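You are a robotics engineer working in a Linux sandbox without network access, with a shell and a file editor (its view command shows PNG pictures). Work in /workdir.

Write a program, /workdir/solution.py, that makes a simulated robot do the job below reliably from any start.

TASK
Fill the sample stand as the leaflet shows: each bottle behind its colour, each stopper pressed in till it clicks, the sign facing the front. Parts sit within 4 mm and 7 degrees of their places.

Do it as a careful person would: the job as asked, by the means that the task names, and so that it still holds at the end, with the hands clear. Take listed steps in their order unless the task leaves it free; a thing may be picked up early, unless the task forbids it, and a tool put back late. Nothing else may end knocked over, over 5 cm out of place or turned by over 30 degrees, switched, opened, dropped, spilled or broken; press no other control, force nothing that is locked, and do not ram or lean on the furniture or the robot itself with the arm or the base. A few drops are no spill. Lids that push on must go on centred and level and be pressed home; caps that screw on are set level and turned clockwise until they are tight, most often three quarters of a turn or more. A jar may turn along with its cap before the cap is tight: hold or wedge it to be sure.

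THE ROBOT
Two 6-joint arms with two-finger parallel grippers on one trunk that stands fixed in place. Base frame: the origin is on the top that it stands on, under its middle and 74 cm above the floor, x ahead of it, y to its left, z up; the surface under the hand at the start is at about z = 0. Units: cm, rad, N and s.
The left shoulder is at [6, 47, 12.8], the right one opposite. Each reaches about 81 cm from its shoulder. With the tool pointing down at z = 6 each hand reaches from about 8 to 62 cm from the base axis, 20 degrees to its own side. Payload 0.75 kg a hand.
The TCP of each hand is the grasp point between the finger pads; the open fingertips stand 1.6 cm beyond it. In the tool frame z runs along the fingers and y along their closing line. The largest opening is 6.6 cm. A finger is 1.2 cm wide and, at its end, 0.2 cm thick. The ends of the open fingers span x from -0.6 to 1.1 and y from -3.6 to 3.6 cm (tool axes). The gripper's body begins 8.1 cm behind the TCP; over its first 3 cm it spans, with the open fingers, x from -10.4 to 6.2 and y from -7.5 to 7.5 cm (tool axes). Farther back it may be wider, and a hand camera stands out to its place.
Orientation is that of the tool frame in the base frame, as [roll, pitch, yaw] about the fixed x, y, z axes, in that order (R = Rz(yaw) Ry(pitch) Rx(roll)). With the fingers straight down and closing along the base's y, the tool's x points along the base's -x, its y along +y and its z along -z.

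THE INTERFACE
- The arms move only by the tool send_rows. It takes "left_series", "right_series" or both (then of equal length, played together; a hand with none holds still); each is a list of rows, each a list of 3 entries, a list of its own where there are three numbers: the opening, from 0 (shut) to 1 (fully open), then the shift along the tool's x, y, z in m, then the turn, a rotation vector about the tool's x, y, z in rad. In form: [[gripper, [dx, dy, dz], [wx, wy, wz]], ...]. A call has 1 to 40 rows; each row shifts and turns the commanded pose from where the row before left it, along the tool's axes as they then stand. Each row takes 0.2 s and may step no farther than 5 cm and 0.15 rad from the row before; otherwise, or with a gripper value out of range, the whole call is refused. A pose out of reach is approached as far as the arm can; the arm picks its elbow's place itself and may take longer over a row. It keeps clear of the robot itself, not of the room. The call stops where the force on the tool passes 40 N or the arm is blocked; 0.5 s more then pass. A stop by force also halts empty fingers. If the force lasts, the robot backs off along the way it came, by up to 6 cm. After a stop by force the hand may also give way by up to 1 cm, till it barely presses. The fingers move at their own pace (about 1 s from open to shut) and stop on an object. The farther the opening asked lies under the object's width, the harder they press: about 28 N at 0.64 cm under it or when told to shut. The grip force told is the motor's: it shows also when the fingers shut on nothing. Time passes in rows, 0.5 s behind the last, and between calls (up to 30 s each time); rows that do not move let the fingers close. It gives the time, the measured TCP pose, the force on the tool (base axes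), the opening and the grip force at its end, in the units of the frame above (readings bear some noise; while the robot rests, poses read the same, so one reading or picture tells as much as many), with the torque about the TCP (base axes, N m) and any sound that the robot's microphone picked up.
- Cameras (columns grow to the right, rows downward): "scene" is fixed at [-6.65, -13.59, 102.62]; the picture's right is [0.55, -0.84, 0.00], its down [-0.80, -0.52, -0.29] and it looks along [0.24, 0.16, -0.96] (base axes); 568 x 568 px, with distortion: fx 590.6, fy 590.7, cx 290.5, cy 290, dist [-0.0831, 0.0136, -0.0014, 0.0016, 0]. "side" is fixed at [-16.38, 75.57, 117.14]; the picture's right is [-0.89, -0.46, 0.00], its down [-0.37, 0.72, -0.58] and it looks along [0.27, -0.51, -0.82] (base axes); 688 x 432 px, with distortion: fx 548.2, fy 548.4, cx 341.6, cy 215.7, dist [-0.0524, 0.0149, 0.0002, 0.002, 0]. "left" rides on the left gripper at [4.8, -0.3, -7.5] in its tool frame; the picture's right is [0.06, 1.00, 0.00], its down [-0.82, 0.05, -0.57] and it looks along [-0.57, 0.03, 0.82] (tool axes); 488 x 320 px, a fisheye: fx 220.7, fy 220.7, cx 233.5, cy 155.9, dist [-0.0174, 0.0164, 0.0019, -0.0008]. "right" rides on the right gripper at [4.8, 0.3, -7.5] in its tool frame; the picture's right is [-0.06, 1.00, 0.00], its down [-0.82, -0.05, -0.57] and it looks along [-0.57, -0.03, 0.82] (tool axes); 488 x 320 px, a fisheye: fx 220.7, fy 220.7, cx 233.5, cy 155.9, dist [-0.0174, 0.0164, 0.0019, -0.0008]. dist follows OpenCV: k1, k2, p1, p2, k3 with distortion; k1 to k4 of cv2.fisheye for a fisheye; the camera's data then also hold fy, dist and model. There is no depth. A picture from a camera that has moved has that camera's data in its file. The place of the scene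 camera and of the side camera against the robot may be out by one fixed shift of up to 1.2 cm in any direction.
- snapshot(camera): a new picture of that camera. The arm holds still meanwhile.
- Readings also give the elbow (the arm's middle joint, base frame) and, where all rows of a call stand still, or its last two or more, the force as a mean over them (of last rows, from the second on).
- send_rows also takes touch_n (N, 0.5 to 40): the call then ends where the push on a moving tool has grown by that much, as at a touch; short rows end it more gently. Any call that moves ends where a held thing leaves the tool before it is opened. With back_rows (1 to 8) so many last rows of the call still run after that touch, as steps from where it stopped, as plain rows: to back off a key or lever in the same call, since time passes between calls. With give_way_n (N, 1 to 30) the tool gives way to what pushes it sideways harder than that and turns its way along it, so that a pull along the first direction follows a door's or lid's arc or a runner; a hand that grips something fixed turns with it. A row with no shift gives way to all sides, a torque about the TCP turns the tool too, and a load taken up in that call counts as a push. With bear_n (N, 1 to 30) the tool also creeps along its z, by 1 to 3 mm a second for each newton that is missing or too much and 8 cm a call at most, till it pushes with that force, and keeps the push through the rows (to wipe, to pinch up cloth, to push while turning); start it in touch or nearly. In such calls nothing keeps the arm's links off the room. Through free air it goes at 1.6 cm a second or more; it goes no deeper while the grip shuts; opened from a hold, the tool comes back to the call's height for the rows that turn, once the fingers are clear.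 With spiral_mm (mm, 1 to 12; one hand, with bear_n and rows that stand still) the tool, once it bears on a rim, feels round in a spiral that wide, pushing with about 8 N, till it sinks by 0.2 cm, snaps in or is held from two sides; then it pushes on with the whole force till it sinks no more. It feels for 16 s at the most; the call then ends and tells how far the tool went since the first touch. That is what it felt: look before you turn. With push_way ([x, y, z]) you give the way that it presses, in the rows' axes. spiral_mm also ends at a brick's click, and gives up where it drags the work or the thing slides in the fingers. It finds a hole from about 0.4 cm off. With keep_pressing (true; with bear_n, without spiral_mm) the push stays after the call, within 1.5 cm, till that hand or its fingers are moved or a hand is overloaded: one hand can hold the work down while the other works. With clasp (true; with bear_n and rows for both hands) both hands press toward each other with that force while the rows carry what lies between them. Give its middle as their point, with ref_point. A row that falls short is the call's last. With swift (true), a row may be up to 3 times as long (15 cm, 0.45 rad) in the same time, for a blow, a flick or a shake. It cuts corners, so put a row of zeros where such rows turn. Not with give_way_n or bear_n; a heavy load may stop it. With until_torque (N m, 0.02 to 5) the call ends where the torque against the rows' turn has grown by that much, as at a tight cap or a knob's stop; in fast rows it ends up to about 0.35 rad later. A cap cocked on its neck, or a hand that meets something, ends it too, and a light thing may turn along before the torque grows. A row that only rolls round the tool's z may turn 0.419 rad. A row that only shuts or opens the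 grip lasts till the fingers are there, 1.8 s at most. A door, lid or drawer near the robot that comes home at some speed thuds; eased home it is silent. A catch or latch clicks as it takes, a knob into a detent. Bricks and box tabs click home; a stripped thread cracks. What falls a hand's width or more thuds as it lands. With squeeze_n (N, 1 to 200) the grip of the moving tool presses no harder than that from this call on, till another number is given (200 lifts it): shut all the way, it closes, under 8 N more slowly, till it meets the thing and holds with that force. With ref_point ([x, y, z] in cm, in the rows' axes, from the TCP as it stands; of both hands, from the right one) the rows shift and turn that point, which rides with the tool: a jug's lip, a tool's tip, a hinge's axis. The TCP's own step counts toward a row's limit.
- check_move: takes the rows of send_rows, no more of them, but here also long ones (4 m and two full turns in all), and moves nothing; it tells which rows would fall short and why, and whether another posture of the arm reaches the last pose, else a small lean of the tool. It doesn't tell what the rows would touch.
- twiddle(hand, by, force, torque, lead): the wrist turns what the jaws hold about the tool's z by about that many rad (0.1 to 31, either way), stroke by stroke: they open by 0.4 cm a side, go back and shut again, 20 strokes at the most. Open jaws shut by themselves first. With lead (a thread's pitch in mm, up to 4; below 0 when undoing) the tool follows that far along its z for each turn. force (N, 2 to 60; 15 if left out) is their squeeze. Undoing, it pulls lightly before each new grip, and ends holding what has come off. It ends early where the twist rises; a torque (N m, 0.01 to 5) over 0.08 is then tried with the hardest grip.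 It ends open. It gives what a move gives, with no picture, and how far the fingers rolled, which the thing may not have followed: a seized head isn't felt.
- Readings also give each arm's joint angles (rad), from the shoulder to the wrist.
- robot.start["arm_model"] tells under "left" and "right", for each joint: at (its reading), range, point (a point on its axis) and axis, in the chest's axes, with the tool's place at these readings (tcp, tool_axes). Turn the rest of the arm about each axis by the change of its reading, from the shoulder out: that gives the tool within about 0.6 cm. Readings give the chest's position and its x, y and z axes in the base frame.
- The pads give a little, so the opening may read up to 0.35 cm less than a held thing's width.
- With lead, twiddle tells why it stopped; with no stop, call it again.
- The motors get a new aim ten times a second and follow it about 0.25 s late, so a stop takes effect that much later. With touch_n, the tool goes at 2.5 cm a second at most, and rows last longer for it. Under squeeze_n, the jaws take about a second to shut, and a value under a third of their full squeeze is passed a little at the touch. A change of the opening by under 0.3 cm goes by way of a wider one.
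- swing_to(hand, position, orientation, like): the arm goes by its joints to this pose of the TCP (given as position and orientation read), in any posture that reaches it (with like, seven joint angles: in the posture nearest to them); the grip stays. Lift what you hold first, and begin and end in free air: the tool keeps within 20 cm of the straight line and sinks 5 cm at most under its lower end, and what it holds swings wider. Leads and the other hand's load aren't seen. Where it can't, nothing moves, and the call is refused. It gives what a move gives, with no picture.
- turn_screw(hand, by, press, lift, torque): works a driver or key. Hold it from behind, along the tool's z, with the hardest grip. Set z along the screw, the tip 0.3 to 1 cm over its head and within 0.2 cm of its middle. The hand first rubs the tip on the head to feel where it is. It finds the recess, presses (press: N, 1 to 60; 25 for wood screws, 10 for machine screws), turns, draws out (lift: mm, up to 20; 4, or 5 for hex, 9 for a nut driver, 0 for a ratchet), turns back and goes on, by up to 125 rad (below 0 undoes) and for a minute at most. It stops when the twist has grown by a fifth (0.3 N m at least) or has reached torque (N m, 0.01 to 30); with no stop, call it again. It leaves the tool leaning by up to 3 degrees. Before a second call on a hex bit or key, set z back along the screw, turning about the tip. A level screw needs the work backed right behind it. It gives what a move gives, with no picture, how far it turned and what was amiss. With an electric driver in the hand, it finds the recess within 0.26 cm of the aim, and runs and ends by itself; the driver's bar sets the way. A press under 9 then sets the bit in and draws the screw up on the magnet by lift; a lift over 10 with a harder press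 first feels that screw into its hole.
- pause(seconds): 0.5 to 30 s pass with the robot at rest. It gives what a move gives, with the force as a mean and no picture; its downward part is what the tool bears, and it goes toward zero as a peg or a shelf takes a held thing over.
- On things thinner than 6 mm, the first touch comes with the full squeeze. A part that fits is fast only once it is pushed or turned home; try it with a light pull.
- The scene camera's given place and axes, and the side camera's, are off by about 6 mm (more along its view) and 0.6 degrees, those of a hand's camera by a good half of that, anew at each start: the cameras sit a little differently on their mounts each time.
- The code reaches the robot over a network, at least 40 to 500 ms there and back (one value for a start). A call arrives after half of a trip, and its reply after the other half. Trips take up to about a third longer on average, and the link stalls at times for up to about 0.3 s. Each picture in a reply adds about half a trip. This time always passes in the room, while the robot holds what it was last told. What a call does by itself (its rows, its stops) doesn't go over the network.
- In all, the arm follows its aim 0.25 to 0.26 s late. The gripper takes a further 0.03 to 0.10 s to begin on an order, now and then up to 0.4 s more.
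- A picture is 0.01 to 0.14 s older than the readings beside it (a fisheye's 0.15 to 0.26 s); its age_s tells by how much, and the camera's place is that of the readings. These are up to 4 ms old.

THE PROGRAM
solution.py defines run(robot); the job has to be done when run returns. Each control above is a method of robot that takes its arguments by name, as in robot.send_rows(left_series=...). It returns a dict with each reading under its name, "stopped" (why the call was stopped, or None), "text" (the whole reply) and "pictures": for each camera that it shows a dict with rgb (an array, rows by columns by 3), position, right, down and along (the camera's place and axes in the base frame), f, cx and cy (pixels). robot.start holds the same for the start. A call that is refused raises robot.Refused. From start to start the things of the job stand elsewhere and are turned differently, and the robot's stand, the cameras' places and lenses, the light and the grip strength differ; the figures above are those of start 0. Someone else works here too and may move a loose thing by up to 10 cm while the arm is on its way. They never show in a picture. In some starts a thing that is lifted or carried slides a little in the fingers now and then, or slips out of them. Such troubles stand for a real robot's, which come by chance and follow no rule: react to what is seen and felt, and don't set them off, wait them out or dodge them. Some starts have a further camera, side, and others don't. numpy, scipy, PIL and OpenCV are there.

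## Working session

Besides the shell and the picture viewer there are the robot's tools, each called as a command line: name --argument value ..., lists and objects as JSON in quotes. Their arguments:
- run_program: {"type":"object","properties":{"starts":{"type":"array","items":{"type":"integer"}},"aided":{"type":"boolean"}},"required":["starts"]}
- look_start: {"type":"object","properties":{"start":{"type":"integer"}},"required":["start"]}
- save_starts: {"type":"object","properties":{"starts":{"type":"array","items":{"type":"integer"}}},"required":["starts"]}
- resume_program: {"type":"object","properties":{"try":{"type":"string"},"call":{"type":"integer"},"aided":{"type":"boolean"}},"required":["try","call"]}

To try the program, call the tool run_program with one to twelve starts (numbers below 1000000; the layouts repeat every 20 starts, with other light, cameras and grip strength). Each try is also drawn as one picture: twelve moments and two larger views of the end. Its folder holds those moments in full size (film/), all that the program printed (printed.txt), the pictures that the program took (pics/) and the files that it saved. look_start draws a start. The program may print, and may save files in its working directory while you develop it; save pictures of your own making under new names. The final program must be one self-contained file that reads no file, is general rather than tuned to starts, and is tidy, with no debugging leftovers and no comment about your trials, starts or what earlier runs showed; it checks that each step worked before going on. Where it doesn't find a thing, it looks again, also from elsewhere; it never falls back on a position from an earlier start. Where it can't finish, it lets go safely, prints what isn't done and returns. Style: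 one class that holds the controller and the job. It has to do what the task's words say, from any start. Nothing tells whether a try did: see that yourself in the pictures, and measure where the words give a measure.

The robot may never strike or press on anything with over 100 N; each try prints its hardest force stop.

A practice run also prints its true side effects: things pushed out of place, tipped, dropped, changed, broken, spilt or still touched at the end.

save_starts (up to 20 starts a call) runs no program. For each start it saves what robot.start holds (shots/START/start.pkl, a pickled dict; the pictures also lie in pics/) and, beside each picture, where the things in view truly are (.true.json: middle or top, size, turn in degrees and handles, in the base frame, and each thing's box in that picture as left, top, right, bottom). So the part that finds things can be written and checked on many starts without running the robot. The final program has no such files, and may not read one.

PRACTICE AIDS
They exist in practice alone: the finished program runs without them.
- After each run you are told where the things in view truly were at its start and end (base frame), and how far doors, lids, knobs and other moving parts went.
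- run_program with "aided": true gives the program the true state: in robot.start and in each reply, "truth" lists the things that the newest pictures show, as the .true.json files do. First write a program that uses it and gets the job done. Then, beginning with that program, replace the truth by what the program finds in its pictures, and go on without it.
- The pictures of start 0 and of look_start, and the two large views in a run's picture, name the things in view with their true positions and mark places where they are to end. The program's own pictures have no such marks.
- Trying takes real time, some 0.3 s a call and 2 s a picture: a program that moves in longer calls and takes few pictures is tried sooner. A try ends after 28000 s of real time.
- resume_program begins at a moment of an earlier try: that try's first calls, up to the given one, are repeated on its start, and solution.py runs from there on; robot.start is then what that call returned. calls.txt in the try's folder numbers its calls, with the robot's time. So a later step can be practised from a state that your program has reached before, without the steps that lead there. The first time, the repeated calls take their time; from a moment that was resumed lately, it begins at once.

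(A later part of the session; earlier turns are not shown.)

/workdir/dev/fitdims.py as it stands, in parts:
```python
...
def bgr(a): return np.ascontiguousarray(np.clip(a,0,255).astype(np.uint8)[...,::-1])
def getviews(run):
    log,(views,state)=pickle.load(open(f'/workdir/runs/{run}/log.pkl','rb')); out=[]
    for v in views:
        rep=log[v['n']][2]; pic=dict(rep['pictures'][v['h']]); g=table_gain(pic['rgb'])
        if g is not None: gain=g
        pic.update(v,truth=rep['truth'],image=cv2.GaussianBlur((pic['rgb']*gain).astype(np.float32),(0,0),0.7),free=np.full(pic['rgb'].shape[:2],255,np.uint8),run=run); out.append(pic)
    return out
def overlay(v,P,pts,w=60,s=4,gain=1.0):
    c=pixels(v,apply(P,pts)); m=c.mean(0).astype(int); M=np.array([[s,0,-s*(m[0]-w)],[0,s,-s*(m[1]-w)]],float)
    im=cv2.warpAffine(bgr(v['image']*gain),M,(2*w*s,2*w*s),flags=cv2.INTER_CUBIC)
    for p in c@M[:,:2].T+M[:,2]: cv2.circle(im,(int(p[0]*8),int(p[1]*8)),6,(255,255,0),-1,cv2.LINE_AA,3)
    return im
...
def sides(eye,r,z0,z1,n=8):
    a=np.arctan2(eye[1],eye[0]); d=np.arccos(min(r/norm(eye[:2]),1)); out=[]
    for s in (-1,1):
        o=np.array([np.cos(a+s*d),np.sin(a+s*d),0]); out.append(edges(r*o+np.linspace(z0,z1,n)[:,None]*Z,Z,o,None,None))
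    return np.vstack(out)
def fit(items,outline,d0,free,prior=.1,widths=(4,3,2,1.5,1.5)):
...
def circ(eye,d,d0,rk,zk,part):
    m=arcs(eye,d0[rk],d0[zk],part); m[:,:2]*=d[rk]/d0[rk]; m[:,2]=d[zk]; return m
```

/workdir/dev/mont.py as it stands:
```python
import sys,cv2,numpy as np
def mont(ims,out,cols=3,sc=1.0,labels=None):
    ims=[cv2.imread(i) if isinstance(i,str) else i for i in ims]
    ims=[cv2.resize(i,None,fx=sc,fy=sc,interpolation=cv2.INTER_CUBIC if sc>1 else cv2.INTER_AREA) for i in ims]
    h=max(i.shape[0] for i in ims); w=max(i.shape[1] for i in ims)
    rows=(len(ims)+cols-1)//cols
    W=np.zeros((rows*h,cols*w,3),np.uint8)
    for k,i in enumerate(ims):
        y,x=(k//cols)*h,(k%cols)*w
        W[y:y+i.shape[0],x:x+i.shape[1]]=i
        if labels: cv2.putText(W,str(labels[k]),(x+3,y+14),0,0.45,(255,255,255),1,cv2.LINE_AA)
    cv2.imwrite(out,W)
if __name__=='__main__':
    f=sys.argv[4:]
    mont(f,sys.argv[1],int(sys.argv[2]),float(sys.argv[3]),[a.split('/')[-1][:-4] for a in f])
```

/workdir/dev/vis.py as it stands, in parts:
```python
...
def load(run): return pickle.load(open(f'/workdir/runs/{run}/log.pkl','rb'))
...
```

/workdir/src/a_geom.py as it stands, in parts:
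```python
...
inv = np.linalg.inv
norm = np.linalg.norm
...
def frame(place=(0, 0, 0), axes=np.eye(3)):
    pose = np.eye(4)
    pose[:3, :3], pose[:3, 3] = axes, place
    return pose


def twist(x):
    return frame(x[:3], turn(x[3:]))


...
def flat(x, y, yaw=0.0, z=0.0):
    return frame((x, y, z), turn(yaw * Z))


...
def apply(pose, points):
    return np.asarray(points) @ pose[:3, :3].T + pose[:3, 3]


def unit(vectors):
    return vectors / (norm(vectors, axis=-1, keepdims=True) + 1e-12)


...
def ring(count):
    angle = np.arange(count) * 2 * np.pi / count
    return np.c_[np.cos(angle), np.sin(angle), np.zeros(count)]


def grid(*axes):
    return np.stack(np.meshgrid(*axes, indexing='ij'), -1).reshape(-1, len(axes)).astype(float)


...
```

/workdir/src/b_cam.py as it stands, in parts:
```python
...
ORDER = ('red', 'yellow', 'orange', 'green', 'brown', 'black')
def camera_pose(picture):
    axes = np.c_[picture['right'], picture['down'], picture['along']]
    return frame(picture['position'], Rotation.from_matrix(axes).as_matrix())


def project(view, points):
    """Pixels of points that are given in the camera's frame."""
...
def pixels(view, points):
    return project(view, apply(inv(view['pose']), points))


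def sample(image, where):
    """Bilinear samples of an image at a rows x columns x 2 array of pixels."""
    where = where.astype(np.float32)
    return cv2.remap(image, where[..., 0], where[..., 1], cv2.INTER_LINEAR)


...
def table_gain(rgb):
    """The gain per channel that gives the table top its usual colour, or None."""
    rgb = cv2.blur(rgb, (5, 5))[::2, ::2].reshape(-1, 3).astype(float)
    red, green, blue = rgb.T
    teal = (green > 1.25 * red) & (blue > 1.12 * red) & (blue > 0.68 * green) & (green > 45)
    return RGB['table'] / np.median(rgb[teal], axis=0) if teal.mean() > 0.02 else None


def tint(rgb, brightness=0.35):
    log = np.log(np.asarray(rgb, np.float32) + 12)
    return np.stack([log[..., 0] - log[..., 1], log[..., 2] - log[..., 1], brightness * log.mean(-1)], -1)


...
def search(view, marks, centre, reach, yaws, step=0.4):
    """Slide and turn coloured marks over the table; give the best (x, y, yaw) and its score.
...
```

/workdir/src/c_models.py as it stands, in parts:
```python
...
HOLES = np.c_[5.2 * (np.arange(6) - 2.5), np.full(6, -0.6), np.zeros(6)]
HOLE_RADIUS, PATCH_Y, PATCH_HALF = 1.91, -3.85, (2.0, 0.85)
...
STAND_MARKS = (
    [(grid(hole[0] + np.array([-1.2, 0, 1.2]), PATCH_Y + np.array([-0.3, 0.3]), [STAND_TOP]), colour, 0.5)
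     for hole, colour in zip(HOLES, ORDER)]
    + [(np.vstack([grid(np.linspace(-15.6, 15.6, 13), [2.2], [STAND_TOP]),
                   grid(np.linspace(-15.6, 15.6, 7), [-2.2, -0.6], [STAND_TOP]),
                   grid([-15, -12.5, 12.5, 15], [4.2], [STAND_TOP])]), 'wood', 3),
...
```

View /workdir/v/a.png

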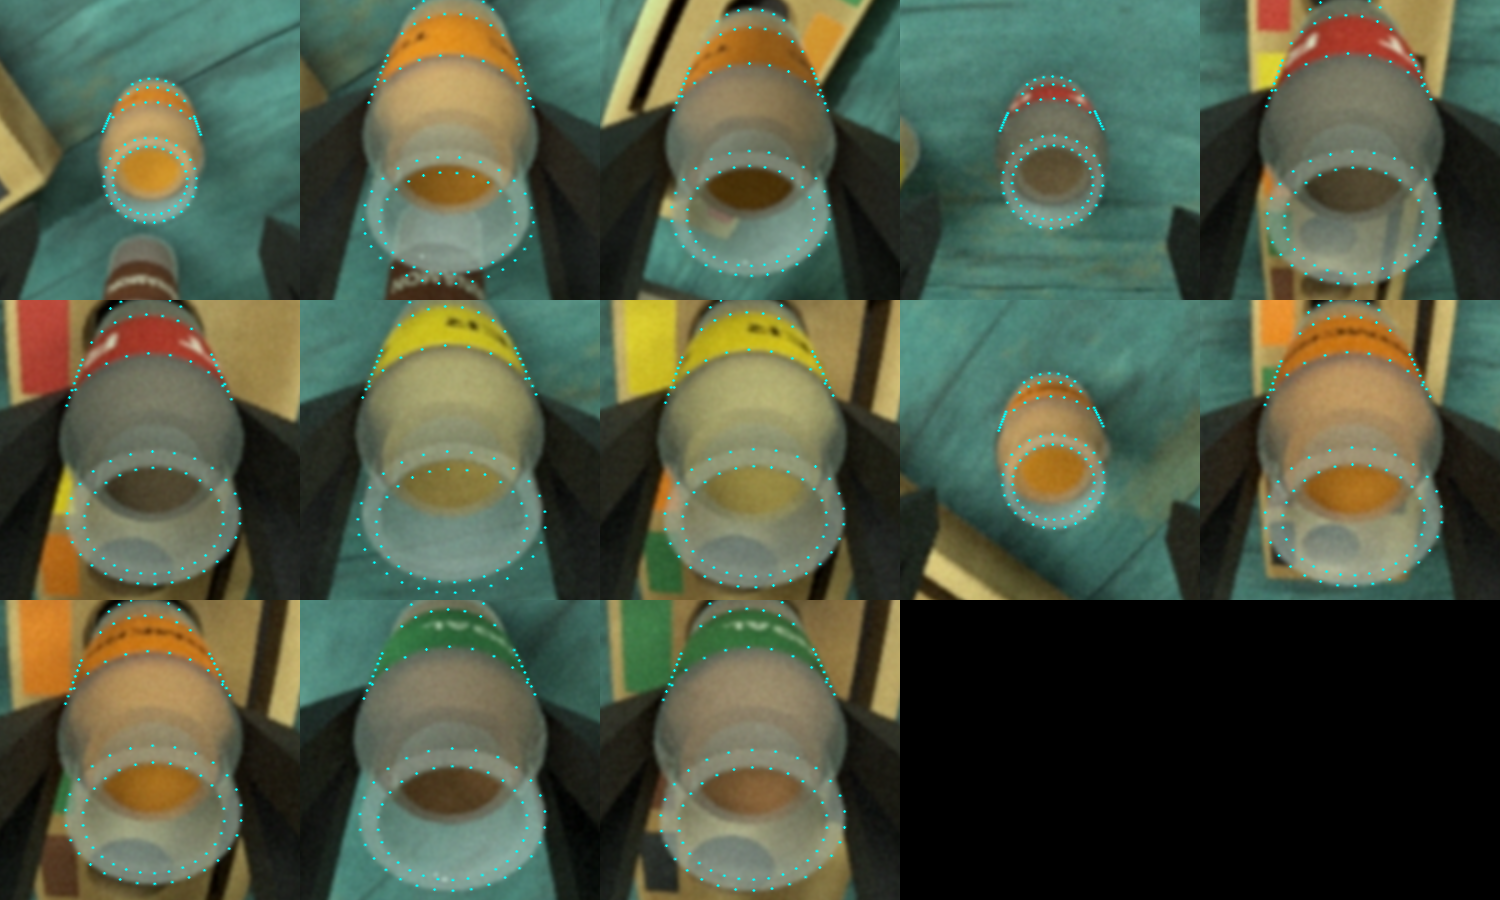

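```bash
cd /workdir && cat > dev/f1.py <<'E'
exec(open('/workdir/dev/fitdims.py').read())
V=getviews('005_start18')+getviews('007_start2'); items=[]
for v in V:
    if v['tag'] in('bot','held','in','side','over','cover','cdone'):
        for t in v['truth']:
            if 'bottle' in t['name'] and t['tilt']<=1:
                P=frame(np.array(t['centre'])-4.1*Z); c=pixels(v,t['centre']); dist=norm(P[:3,3]+4*Z-v['pose'][:3,3])
                if v['tag'] in('cover','cdone') and (t['centre'][2]>5): continue
                if dist<24 and 40<c[1]<200 and abs(c[0]-235)<(160 if c[1]<90 else 40) and not(v['tag']=='in' and dist<14) and not(v['tag'] in('held','over','cover') and dist>14): items.append((v,P))
print(len(items))
def outline(eye,d,d0=None):
    d0=d0 or d
    return np.vstack([circ(eye,d,d0,'R','l0','near'),circ(eye,d,d0,'R','l1','near'),sides(eye,d['R'],3.2,5.4),circ(eye,d,d0,'Rn','top','all'),circ(eye,d,d0,'Ri','top','all'),circ(eye,d,d0,'Ri','n0','far')[2:-2],circ(eye,d,d0,'Rb','b','near')])
d,X=fit(items,outline,dict(R=1.7,l0=3.05,l1=5.7,Rn=1.25,Ri=1.0,top=8.2,n0=6.9,Rb=1.65,b=0.1),['l0','l1','Rn','Ri','n0','Rb'],prior=.3,widths=(8,6,5,4,3,2,1.5,1.5))
print(X.mean(0),X.std(0))
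ims=[overlay(v,P@frame(x),outline(inv(inv(v['pose'])@P@frame(x))[:3,3],d)[:,:3],w=75 if norm(P[:3,3]-v['pose'][:3,3])<17 else 37,s=2 if norm(P[:3,3]-v['pose'][:3,3])<17 else 4) for (v,P),x in zip(items,X)]
mont(ims[::2][:15],'v/a.png',5)
E
python3 dev/f1.py
```

```text
37
{'R': 1.7, 'l0': 2.682, 'l1': 5.555, 'Rn': 1.082, 'Ri': 1.086, 'top': 8.2, 'n0': 6.684, 'Rb': 1.662, 'b': 0.1} med 0.3657741645681828
[-0.19   0.073  0.368] [0.161 0.111 0.374]
```

View /workdir/v/a.png

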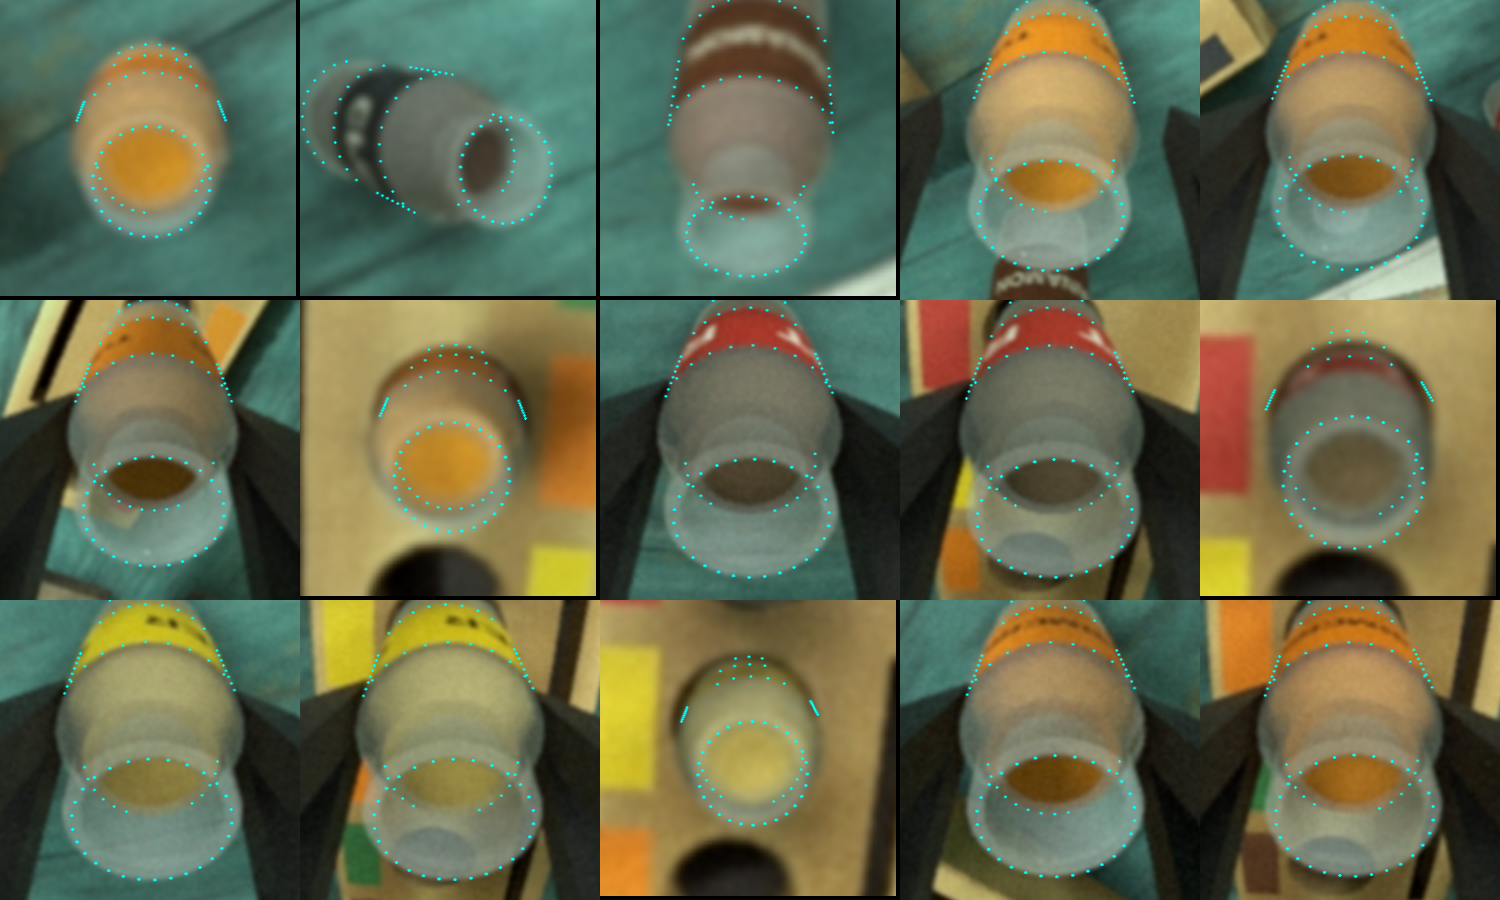

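```bash
cd /workdir && cat > dev/f1.py <<'E'
exec(open('/workdir/dev/fitdims.py').read())
V=getviews('005_start18')+getviews('007_start2'); items=[]; names=[]
NM=dict(root='red',ginger='yellow',turmeric='orange',galangal='green',cinnamon='brown',clove='black')
LAB=dict(red=(185,45,42),yellow=(205,200,40),orange=(220,130,35),green=(45,125,60),brown=(85,48,35),black=(35,42,45))
SH=dict(red=(110,112,105),yellow=(165,165,110),orange=(195,155,100),green=(145,130,110),brown=(135,118,110),black=(100,103,100))
for v in V:
    if v['tag'] in('bot','held','in','side','over','cover','cdone'):
        for t in v['truth']:
            if 'bottle' in t['name'] and t['tilt']<=1:
                P=frame(np.array(t['centre'])-4.1*Z); c=pixels(v,t['centre']); dist=norm(P[:3,3]+4*Z-v['pose'][:3,3])
                if v['tag'] in('cover','cdone') and (t['centre'][2]>5): continue
                if dist<24 and 40<c[1]<200 and abs(c[0]-235)<(160 if c[1]<90 else 40) and not(v['tag']=='in' and dist<14) and not(v['tag'] in('held','over','cover') and dist>14): items.append((dict(v,colour=NM[t['name'].split()[0]]),P))
print(len(items))
GL=np.array([.3,.5,.8])
def pol(m,d): m[:,9:12]=unit(np.array(d,float)); return m
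cur=[None]
_se=seek_edges
def seek_edges(v,seen,m,w):
    st=unit(np.subtract(SH[v['colour']],LAB[v['colour']])); m=m.copy()
    k=m[:,9]==1; m[k,9:12]=st; k=m[:,9]==-1; m[k,9:12]=-st
    return _se(v,seen,m,w)
def outline(eye,d,d0=None):
    d0=d0 or d
    return np.vstack([pol(circ(eye,d,d0,'R','l0','near'),X_),pol(circ(eye,d,d0,'R','l1','near'),-X_),sides(eye,d['R'],3.2,5.4),pol(circ(eye,d,d0,'Rn','top','all'),-GL),pol(circ(eye,d,d0,'Ri','top','all'),GL),pol(circ(eye,d,d0,'Ri','n0','far')[2:-2],GL),pol(circ(eye,d,d0,'Rb','b','near'),-GL)])
X_=np.array([1.,0,0])
d,X=fit(items,outline,dict(R=1.7,l0=3.05,l1=5.7,Rn=1.25,Ri=1.0,top=8.2,n0=6.9,Rb=1.65,b=0.1),['l0','l1','Rn','Ri','n0','Rb'],prior=.3,widths=(8,6,5,4,3,2,1.5,1.5))
print(X.mean(0),X.std(0))
ims=[overlay(v,P@frame(x),outline(inv(inv(v['pose'])@P@frame(x))[:3,3],d)[:,:3],w=75 if norm(P[:3,3]-v['pose'][:3,3])<17 else 37,s=2 if norm(P[:3,3]-v['pose'][:3,3])<17 else 4) for (v,P),x in zip(items,X)]
mont(ims[::2][:15],'v/a.png',5)
E
python3 dev/f1.py
```

```text
37
{'R': 1.7, 'l0': 3.993, 'l1': 6.337, 'Rn': 1.242, 'Ri': 0.991, 'top': 8.2, 'n0': 6.969, 'Rb': 1.638, 'b': 0.1} med 0.3251088446386955
[-0.168  0.065  0.05 ] [0.132 0.115 0.105]
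```

View /workdir/v/a.png

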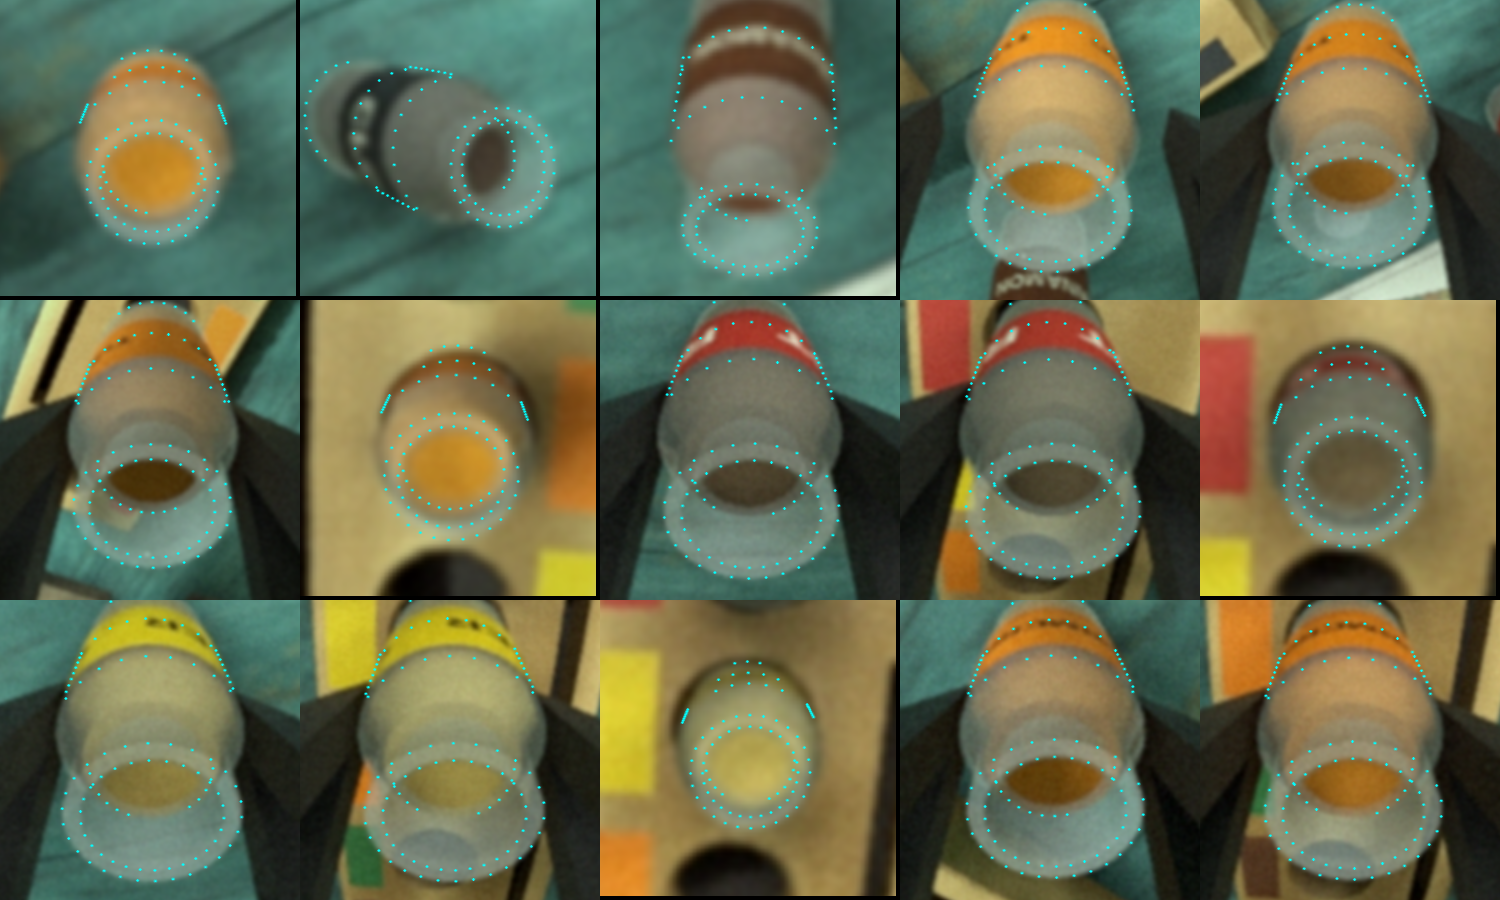

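```bash
cd /workdir && sed -i 's/k=m\[:,9\]==1;/k=m[:,9]>.999; k2=m[:,9]<-.999;/; s/k=m\[:,9\]==-1; m\[k,9:12\]=-st/m[k2,9:12]=-st/' dev/f1.py && python3 dev/f1.py && cat > dev/f2.py <<'E'
exec(open('/workdir/dev/fitdims.py').read())
V=getviews('005_start18')+getviews('007_start2')+getviews('008_start11'); items=[]
for v in V:
    if v['tag'] in('tray','cork','cheld','cdone','sign'):
        for t in v['truth']:
            if 'cork' in t['name'] and t['tilt']<=2:
                P=frame(np.array(t['centre'])-1.3*Z); c=pixels(v,t['centre']); dist=norm(P[:3,3]+2*Z-v['pose'][:3,3])
                if dist<24 and 20<c[1]<170 and abs(c[0]-235)<(160 if c[1]<90 else 40): items.append((v,P))
items=items[::2]; print(len(items))
def outline(eye,d,d0=None):
    d0=d0 or d
    return np.vstack([circ(eye,d,d0,'Rt','top','far'),circ(eye,d,d0,'Rt2','top','near'),sides(eye,d['R'],1.3,2.4,4),circ(eye,d,d0,'R','h0','near')])
d,X=fit(items,outline,dict(R=1.35,Rt=1.33,Rt2=1.3,top=2.6,h0=1.1),['Rt','Rt2','h0'],prior=.3,widths=(6,5,4,3,2,1.5,1.5))
print(X.mean(0),X.std(0))
ims=[overlay(v,P@frame(x),outline(inv(inv(v['pose'])@P@frame(x))[:3,3],d)[:,:3],w=50 if norm(P[:3,3]-v['pose'][:3,3])<15 else 25,s=2 if norm(P[:3,3]-v['pose'][:3,3])<15 else 4,gain=1.2) for (v,P),x in zip(items,X)]
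mont(ims[::2][:21],'v/b.png',7)
E
python3 dev/f2.py
```

```text
37
{'R': 1.7, 'l0': 2.794, 'l1': 5.683, 'Rn': 1.246, 'Ri': 0.994, 'top': 8.2, 'n0': 6.968, 'Rb': 1.648, 'b': 0.1} med 0.2875954247811548
[-0.153  0.065  0.014] [0.132 0.107 0.076]
31
{'R': 1.35, 'Rt': 1.254, 'Rt2': 1.287, 'top': 2.6, 'h0': 1.099} med 0.2676028683682059
[-0.251 -0.126 -0.009] [0.228 0.238 0.503]
```

View /workdir/v/b.png

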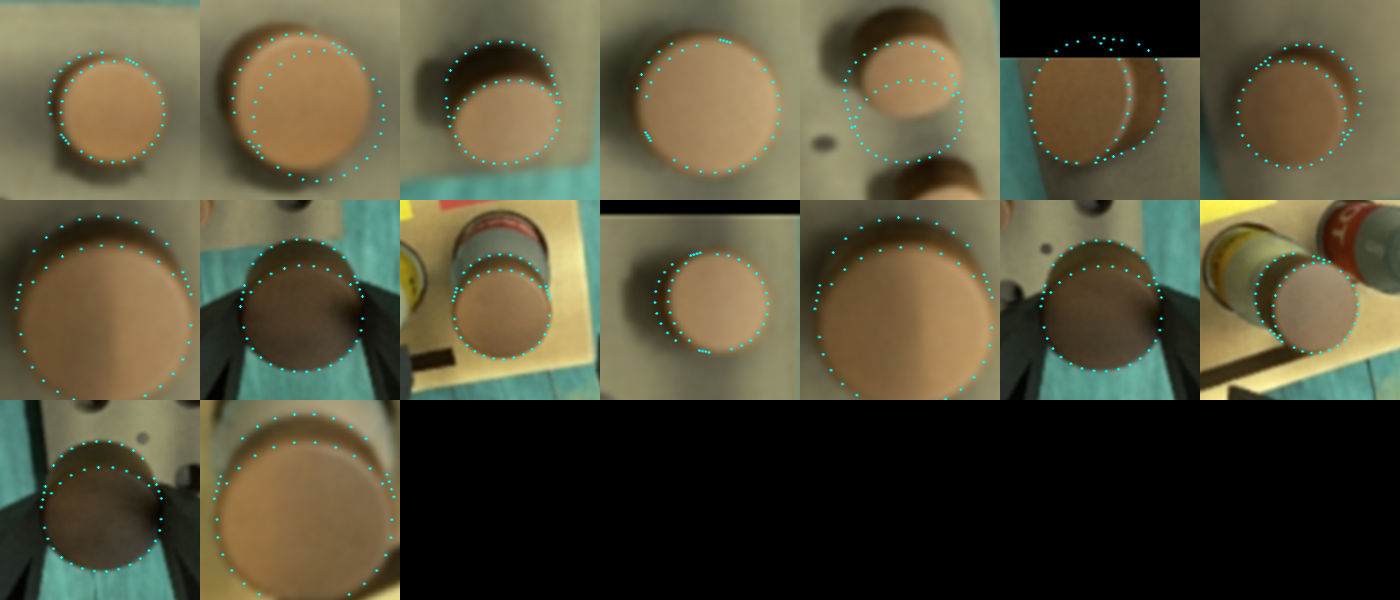

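```bash
cd /workdir && cat > dev/f3.py <<'E'
exec(open('/workdir/dev/fitdims.py').read())
V=getviews('005_start18'); V={v['n']:v for v in V}
def rect(v,O,a,b,ra,rb,s=20):
    A,B=np.meshgrid(np.arange(ra[0],ra[1],1/s),np.arange(rb[1],rb[0],-1/s)); P=O+A[...,None]*a+B[...,None]*b
    im=bgr(sample(v['image'],pixels(v,P)))
    for x in range(int(ra[0]),int(ra[1])+1):
        for y in range(int(rb[0]),int(rb[1])+1): cv2.circle(im,(int((x-ra[0])*s),int((rb[1]-y)*s)),2 if x%5==0 and y%5==0 else 1,(255,255,0),-1)
    return im
ims=[rect(V[n],np.array([41.6,-27,0.4]),-Y,Z,(-12,12),(-2,16)) for n in (27,29,37)]
ims+=[rect(V[n],np.array([28,-27,1.8]),-Y,X,(-12,12),(-9,9)) for n in (27,37)]
ims+=[rect(V[41],np.array([42,-27,2.4]),-Y,X,(-12,12),(-9,9))]
mont(ims,'v/a.png',3)
E
python3 dev/f3.py
```

```text
(no output)
```

View /workdir/v/a.png

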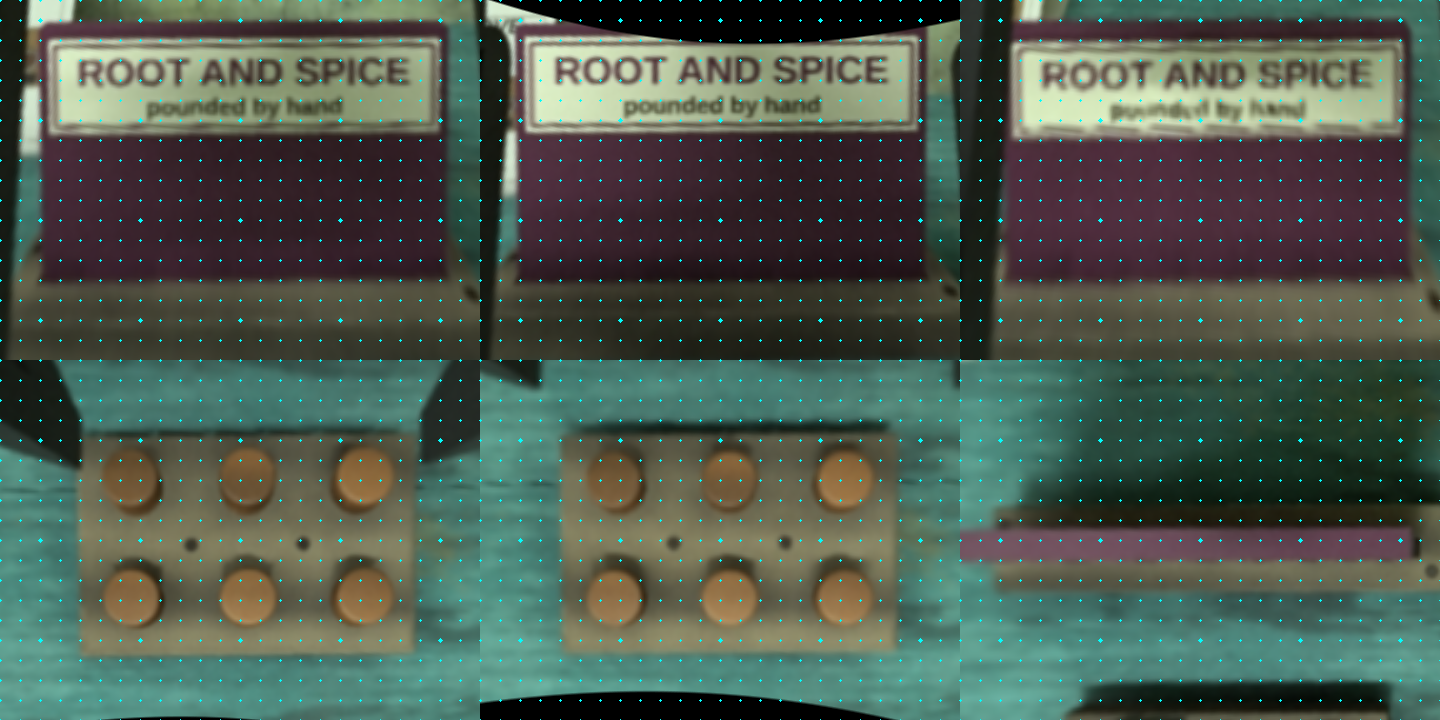

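```bash
cd /workdir && cat > dev/f4.py <<'E'
exec(open('/workdir/dev/fitdims.py').read())
V={v['n']:v for v in getviews('005_start18')}
def draw(v,s=1.5):
    im=cv2.resize(bgr(v['image']*1.3),None,fx=s,fy=s,interpolation=cv2.INTER_CUBIC)
    for c,r,zs in (((0,0),4,(0,5,10,20,30)),((6,47),7,(0,8,16)),((6,47),11,(0,)),((6,-47),7,(0,8,16)),((6,-47),11,(0,))):
        for z in zs:
            P=apply(inv(v['pose']),r*ring(30)+[*c,z]); P=P[P[:,2]>0]
            for p in project(v,P)*s: cv2.circle(im,(int(p[0]),int(p[1])),1,(255,255,0),-1)
    return im
log,_=pickle.load(open('/workdir/runs/005_start18/log.pkl','rb'))
ims=[]
for c in ('scene','side'):
    v=dict(log[0][2]['pictures'][c]); v['pose']=camera_pose(v); v['image']=v['rgb']*1.0; ims.append(draw(v,1.0 if c=='side' else .85))
ims+=[draw(V[n]) for n in (102,103)]
mont(ims,'v/a.png',2)
import pprint; am=log[0][2]['arm_model']['left']; print({k:am[k] for k in ('range','at')})
E
python3 dev/f4.py
```

```text
{'range': [[-3.05433, 3.05433], [-1.81514, 1.22173], [0.0, 0.0], [0.03491, 3.10669], [-3.05433, 3.05433], [-1.8326, 2.19911], [-3.05433, 3.05433]], 'at': [0.68714, 0.04154, 0.0, 1.53519, 0.00052, 1.58633, 0.68277]}
```

View /workdir/v/a.png

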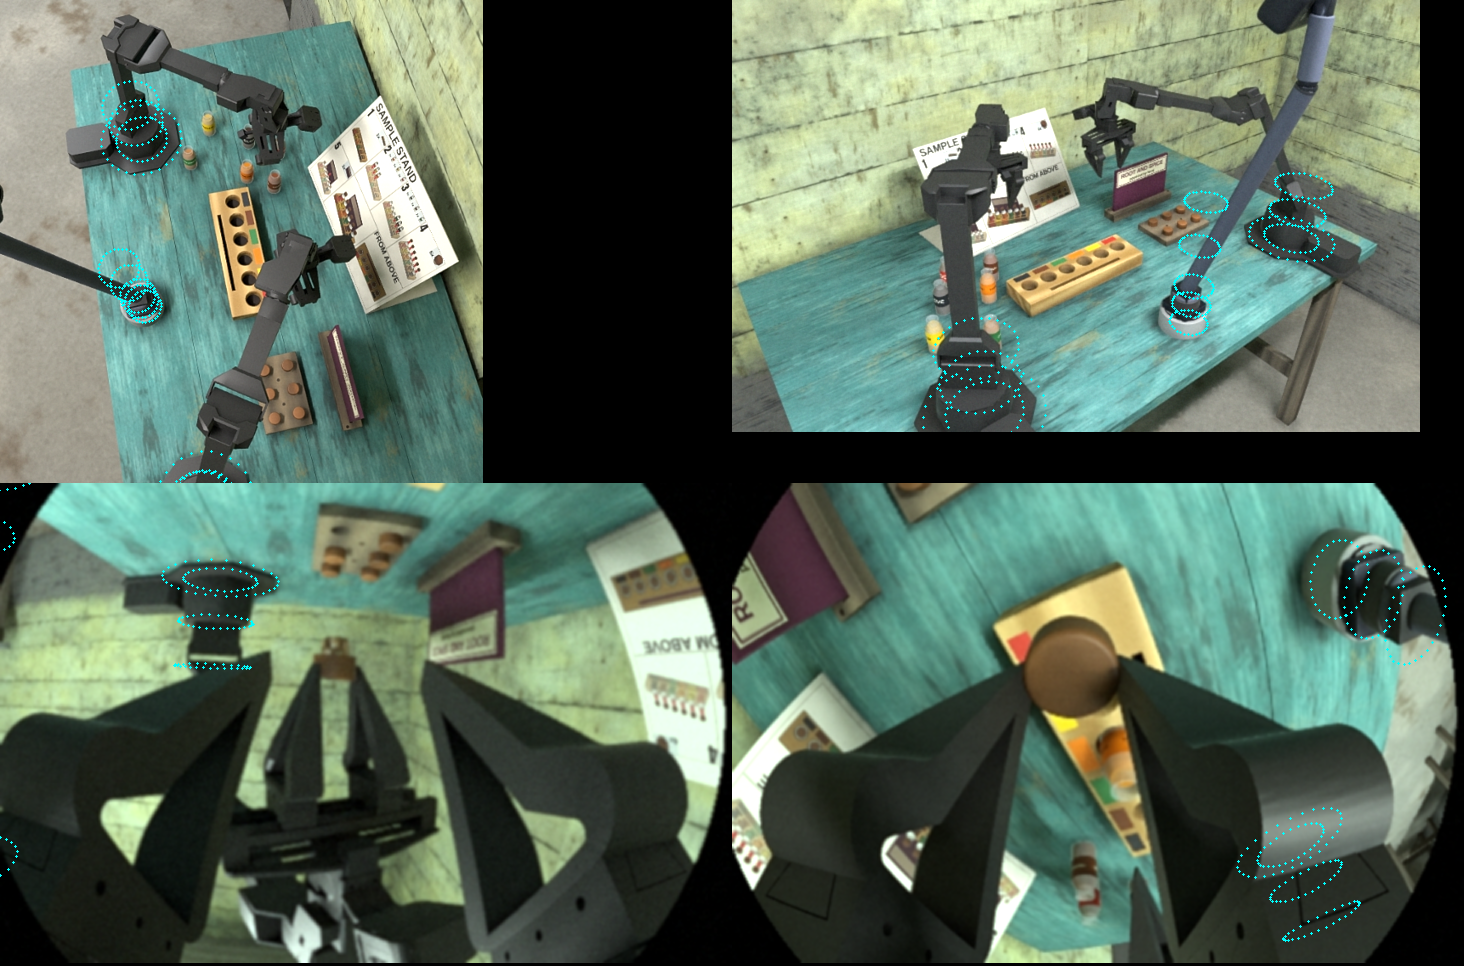

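```bash
cd /workdir && cat > dev/shotviews.py <<'E'
exec(open('/workdir/dev/fitdims.py').read())
import json,glob,os
NM=dict(root='red',ginger='yellow',turmeric='orange',galangal='green',cinnamon='brown',clove='black')
def shot(s,cam):
    st=pickle.load(open(f'/workdir/shots/{s}/start.pkl','rb'))
    if cam not in st['pictures']: return None
    v=dict(st['pictures'][cam]); g=table_gain(v['rgb'])
    if g is None: return None
    v['image']=cv2.GaussianBlur((v['rgb']*g).astype(np.float32),(0,0),0.7); v['pose']=camera_pose(v); v['gain']=g
    v['truth']=json.load(open(f'/workdir/shots/{s}/pics/000_{cam}.true.json'))['things']; v['start']=st
    return v
if __name__=='__main__':
    v=shot(0,'scene'); print(v['truth'][1])
    for cam in ('scene','side','left','right'):
      for s in (0,1,2):
        v=shot(s,cam)
        if v is None: continue
        T=[t for t in v['truth'] if 'box' in t and min(t['box'][:2])>1 and t['box'][2]<v['rgb'].shape[1]-2 and t['box'][3]<v['rgb'].shape[0]-2 and 'leaf' not in t['name']]
        def res(x):
            o=[]
            for t in T:
                P=apply(flat(*t['centre'][:2],np.radians(t['yaw']),t['centre'][2]),grid(*[[-a/2,a/2] for a in t['size']]))
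                p=project(v,apply(inv(v['pose']@twist(x)),P)); o+=list(np.r_[p.min(0),p.max(0)]-t['box'])
            return np.r_[o,x[:3]*.3,x[3:]*10]
        r=least_squares(res,np.zeros(6),loss='soft_l1'); print(cam,s,len(T),r.x,np.median(abs(r.fun)),abs(r.fun).max())
E
python3 dev/shotviews.py
```

```text
{'name': 'root bottle', 'centre': [38.9, 39.2, 4.1], 'size': [3.4, 3.4, 8.2], 'yaw': 3.0, 'tilt': 0, 'foot_top_z': [0.0, 8.2], 'box': [181, 88, 203, 125]}
scene 0 14 [-3.039 -8.104 -1.256 -0.069  0.024  0.004] 2.6468066144265947 15.964462900849071
scene 1 14 [-4.893 -3.41  -3.782 -0.016  0.044  0.006] 2.159184944293287 7.836876834623922
scene 2 14 [ -6.801 -22.461  -1.545  -0.148   0.038  -0.015] 2.259150221316716 18.75845960810082
side 0 14 [ -0.933 -11.969  -4.394  -0.082   0.008  -0.013] 1.9558437001121973 20.37065842880969
side 1 14 [-5.165 -1.576 -3.797 -0.003  0.033  0.012] 1.5334803149705465 4.222373667921488
side 2 13 [-4.882 -2.419 -3.396 -0.005  0.032 -0.011] 1.7518394384633567 5.835285233253359
left 0 5 [-0.521 -3.339 -4.053 -0.091 -0.012 -0.039] 3.280441995195801 16.606589591116574
left 1 3 [ 2.858  3.221 -2.697  0.029 -0.111 -0.022] 0.978366386672064 4.988478912304629
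left 2 4 [ 4.089 -1.56  -3.821 -0.105 -0.131  0.026] 1.2444832970467194 49.39411722263711
right 0 4 [-0.965  0.544  0.082  0.054  0.019  0.003] 0.6862831939842806 6.3329206799191695
right 1 11 [-0.136 -0.364 -0.16   0.029  0.057  0.064] 1.380186302438986 34.02192251928727
right 2 10 [ 0.479  0.197  0.02  -0.001 -0.082 -0.017] 1.2117984568586024 30.703447271405622
```

```bash
cd /workdir && cat > dev/c1.py <<'E'
__name__='x'
exec(open('/workdir/dev/shotviews.py').read())
from collections import defaultdict
D=defaultdict(list); VV=[]
for s in range(20):
  for cam in ('scene','side'):
    v=shot(s,cam)
    if v is None: continue
    T={t['name']:t for t in v['truth']}
    if 'sample stand' not in T: continue
    t=T['sample stand']; S=flat(*t['centre'][:2],np.radians(t['yaw'])); v['free']=np.full(v['rgb'].shape[:2],255,np.uint8)
    p,sc=search(v,STAND_MARKS,S[:2,3],4,np.radians(t['yaw'])+np.array([0.]),step=.3)
    v['pose']=frame(np.r_[S[:2,3]-p[:2],0])@v['pose']; VV.append((cam,v))
VV+=[('hand',v) for r in ('005_start18','007_start2','008_start11') for v in getviews(r) if v['tag'] in ('cal','bot','tray','sign','cork')]
for cam,v in VV:
    eye=v['pose'][:3,3]
    def add(k,P):
        uv=pixels(v,P); h,w=v['rgb'].shape[:2]
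        ok=(uv[:,0]>3)&(uv[:,0]<w-3)&(uv[:,1]>3)&(uv[:,1]<(h-3 if cam!='hand' else 112))
        if ok.all(): D[k,cam=='hand'].append(np.median(sample(v['image'],uv[None])[0],0))
    for t in v['truth']:
        c=np.array(t['centre']); F=flat(c[0],c[1],np.arctan2(*(eye-c)[1::-1]),t['foot_top_z'][0]); steep=np.arctan2(norm((eye-c)[:2]),eye[2]-c[2])
        if 'bottle' in t['name'] and c[2]<4.5:
            k=NM[t['name'].split()[0]]; a=np.array([-.6,-.3,0,.3,.6])
            if steep>.35: add('L'+k,apply(F,np.vstack([np.c_[1.7*np.cos(a),1.7*np.sin(a),0*a+z] for z in (3.5,4.2,5)])))
            add('G'+k,apply(F,np.c_[1.4*np.cos(a),1.4*np.sin(a),0*a+6.5]))
        if 'cork' in t['name']: add('cork',apply(F,.5*ring(5)+2.6*Z)); 
        if 'sign' in t['name']:
            F=flat(c[0],c[1],-np.pi/2,.4); add('tray',apply(F,[[2.7,-14+d,1.4] for d in(-4,0,4)]))
            if abs(eye[0]-c[0])>8: add('purple',apply(F,grid([-6,0,6],[0],[5,7])))
        if 'leaf' in t['name']: add('paper',apply(flat(c[0],c[1],np.radians(t['yaw'])),[[x,-9.65+13.4*z/26.5,z] for x in(-15,-5,5,15) for z in (3,9)]))
        if 'sample' in t['name']:
            F=flat(c[0],c[1],np.radians(t['yaw'])); add('wood',apply(F,grid([-8,0,8],[2.2],[4])))
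            for h,k in zip(HOLES,ORDER): add('P'+k,apply(F,grid([h[0]-.5,h[0]+.5],[PATCH_Y],[4])))
for k in sorted(D):
    a=np.array(D[k]); T=tint(a,1); q=np.percentile(T,[20,50,80],axis=0); print(f'{k[0]:8s} {int(k[1])} {len(a):3d}',np.median(a,0).round(),' rg',q[:,0].round(2),'bg',q[:,1].round(2),'L',q[:,2].round(1))
E
python3 dev/c1.py
```

```text
Gblack   0  40 [85. 93. 82.]  rg [-0.08 -0.07 -0.06] bg [-0.12 -0.1  -0.09] L [4.4 4.6 4.7]
Gblack   1   6 [ 95. 101.  91.]  rg [-0.07 -0.06 -0.05] bg [-0.11 -0.1  -0.09] L [4.6 4.7 4.7]
Gbrown   0  40 [110.  97.  80.]  rg [-0.02  0.1   0.12] bg [-0.19 -0.17 -0.15] L [4.3 4.7 4.8]
Gbrown   1   5 [135. 121. 103.]  rg [0.07 0.08 0.12] bg [-0.16 -0.13 -0.13] L [4.8 4.9 4.9]
Ggreen   0  40 [134. 123.  93.]  rg [0.   0.06 0.08] bg [-0.27 -0.25 -0.23] L [4.6 4.8 4.9]
Ggreen   1   9 [127. 113.  84.]  rg [0.09 0.11 0.12] bg [-0.28 -0.27 -0.25] L [4.7 4.8 4.8]
Gorange  0  40 [162. 132.  82.]  rg [0.17 0.2  0.22] bg [-0.46 -0.43 -0.39] L [4.7 4.9 5. ]
Gorange  1   9 [179. 149.  93.]  rg [0.17 0.18 0.21] bg [-0.42 -0.41 -0.37] L [4.9 5.  5. ]
Gred     0  40 [96. 98. 82.]  rg [-0.06 -0.04  0.02] bg [-0.17 -0.15 -0.14] L [4.5 4.6 4.8]
Gred     1   5 [114. 114.  94.]  rg [-0.05 -0.03 -0.02] bg [-0.17 -0.16 -0.13] L [4.3 4.8 4.8]
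Gyellow  0  40 [143. 144.  91.]  rg [-0.05 -0.01  0.01] bg [-0.43 -0.37 -0.28] L [4.7 4.9 5. ]
Gyellow  1   6 [153. 152. 100.]  rg [-0.01  0.01  0.02] bg [-0.39 -0.37 -0.35] L [4.9 5.  5. ]
Lblack   0  36 [50. 58. 53.]  rg [-0.13 -0.11 -0.09] bg [-0.12 -0.11 -0.07] L [4.  4.2 4.4]
Lblack   1   6 [45. 52. 47.]  rg [-0.11 -0.1  -0.09] bg [-0.09 -0.07 -0.03] L [3.9 4.1 4.3]
Lbrown   0  32 [74. 60. 43.]  rg [0.01 0.17 0.22] bg [-0.35 -0.28 -0.22] L [4.1 4.2 4.4]
Lbrown   1   6 [83. 56. 35.]  rg [0.29 0.33 0.38] bg [-0.41 -0.39 -0.32] L [4.  4.2 4.3]
Lgreen   0  31 [56. 98. 56.]  rg [-0.51 -0.43 -0.29] bg [-0.5  -0.45 -0.38] L [4.2 4.4 4.5]
Lgreen   1   7 [47. 91. 51.]  rg [-0.61 -0.55 -0.52] bg [-0.53 -0.49 -0.45] L [4.2 4.3 4.3]
Lorange  0  35 [136.  85.  23.]  rg [0.35 0.43 0.46] bg [-1.1  -1.04 -0.81] L [4.3 4.4 4.5]
Lorange  1   4 [165.  96.  21.]  rg [0.44 0.46 0.49] bg [-1.22 -1.13 -1.08] L [4.3 4.5 4.6]
Lred     0  36 [107.  65.  52.]  rg [0.31 0.43 0.5 ] bg [-0.22 -0.2  -0.17] L [4.3 4.4 4.6]
Lred     1   4 [73. 30. 22.]  rg [0.03 0.29 0.65] bg [-0.21 -0.11 -0.01] L [2.6 3.5 4.5]
Lyellow  0  32 [130. 129.  34.]  rg [-0.03  0.02  0.04] bg [-1.27 -1.14 -0.66] L [4.3 4.6 4.7]
Lyellow  1   6 [130. 123.  21.]  rg [0.04 0.05 0.07] bg [-1.38 -1.37 -1.29] L [4.4 4.4 4.6]
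Pblack   0  40 [61. 67. 61.]  rg [-0.09 -0.08 -0.07] bg [-0.12 -0.07 -0.05] L [4.2 4.3 4.5]
Pblack   1  10 [64. 72. 68.]  rg [-0.1  -0.09 -0.08] bg [-0.08 -0.06 -0.05] L [4.  4.4 4.5]
Pbrown   0  40 [113.  81.  55.]  rg [0.16 0.3  0.33] bg [-0.37 -0.31 -0.18] L [4.4 4.5 4.6]
Pbrown   1  17 [121.  86.  61.]  rg [0.25 0.3  0.31] bg [-0.35 -0.3  -0.22] L [4.3 4.6 4.7]
Pgreen   0  40 [ 74. 135.  79.]  rg [-0.59 -0.55 -0.46] bg [-0.52 -0.48 -0.41] L [4.6 4.7 4.8]
Pgreen   1  18 [ 75. 141.  84.]  rg [-0.61 -0.58 -0.55] bg [-0.5  -0.48 -0.45] L [4.6 4.7 4.7]
Porange  0  40 [215. 141.  50.]  rg [0.33 0.4  0.44] bg [-1.02 -0.92 -0.75] L [4.8 4.9 5. ]
Porange  1  20 [216. 144.  48.]  rg [0.36 0.41 0.43] bg [-1.01 -0.94 -0.89] L [4.8 4.9 4.9]
Pred     0  40 [187.  76.  57.]  rg [0.62 0.79 0.83] bg [-0.27 -0.2  -0.16] L [4.6 4.7 4.8]
Pred     1  10 [194.  83.  66.]  rg [0.67 0.8  0.87] bg [-0.23 -0.22 -0.14] L [4.6 4.7 4.9]
Pyellow  0  40 [217. 207.  60.]  rg [-0.    0.03  0.05] bg [-1.29 -1.16 -0.94] L [4.9 5.  5.1]
Pyellow  1  16 [218. 222.  59.]  rg [-0.02  0.03  0.04] bg [-1.37 -1.18 -1.01] L [5.  5.1 5.1]
cork     0 240 [120.  94.  58.]  rg [0.18 0.22 0.24] bg [-0.43 -0.39 -0.33] L [4.4 4.6 4.7]
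cork     1  60 [130. 101.  64.]  rg [0.11 0.21 0.25] bg [-0.44 -0.4  -0.24] L [4.4 4.7 5. ]
paper    0  40 [166. 180. 159.]  rg [-0.09 -0.08 -0.07] bg [-0.13 -0.12 -0.11] L [5.1 5.2 5.3]
purple   0  39 [65. 47. 53.]  rg [0.02 0.18 0.39] bg [-0.09  0.03  0.17] L [4.1 4.2 4.3]
purple   1   1 [89. 86. 87.]  rg [0.03 0.03 0.03] bg [0. 0. 0.] L [4.6 4.6 4.6]
tray     0  40 [98. 94. 70.]  rg [0.01 0.02 0.03] bg [-0.25 -0.24 -0.21] L [4.5 4.6 4.7]
tray     1  11 [100. 100.  77.]  rg [0.   0.01 0.03] bg [-0.25 -0.23 -0.22] L [4.5 4.6 4.8]
wood     0  40 [162. 142.  83.]  rg [0.09 0.12 0.13] bg [-0.5  -0.48 -0.42] L [4.9 4.9 5. ]
wood     1   9 [164. 139.  77.]  rg [0.11 0.13 0.15] bg [-0.53 -0.5  -0.48] L [4.9 4.9 5. ]
```

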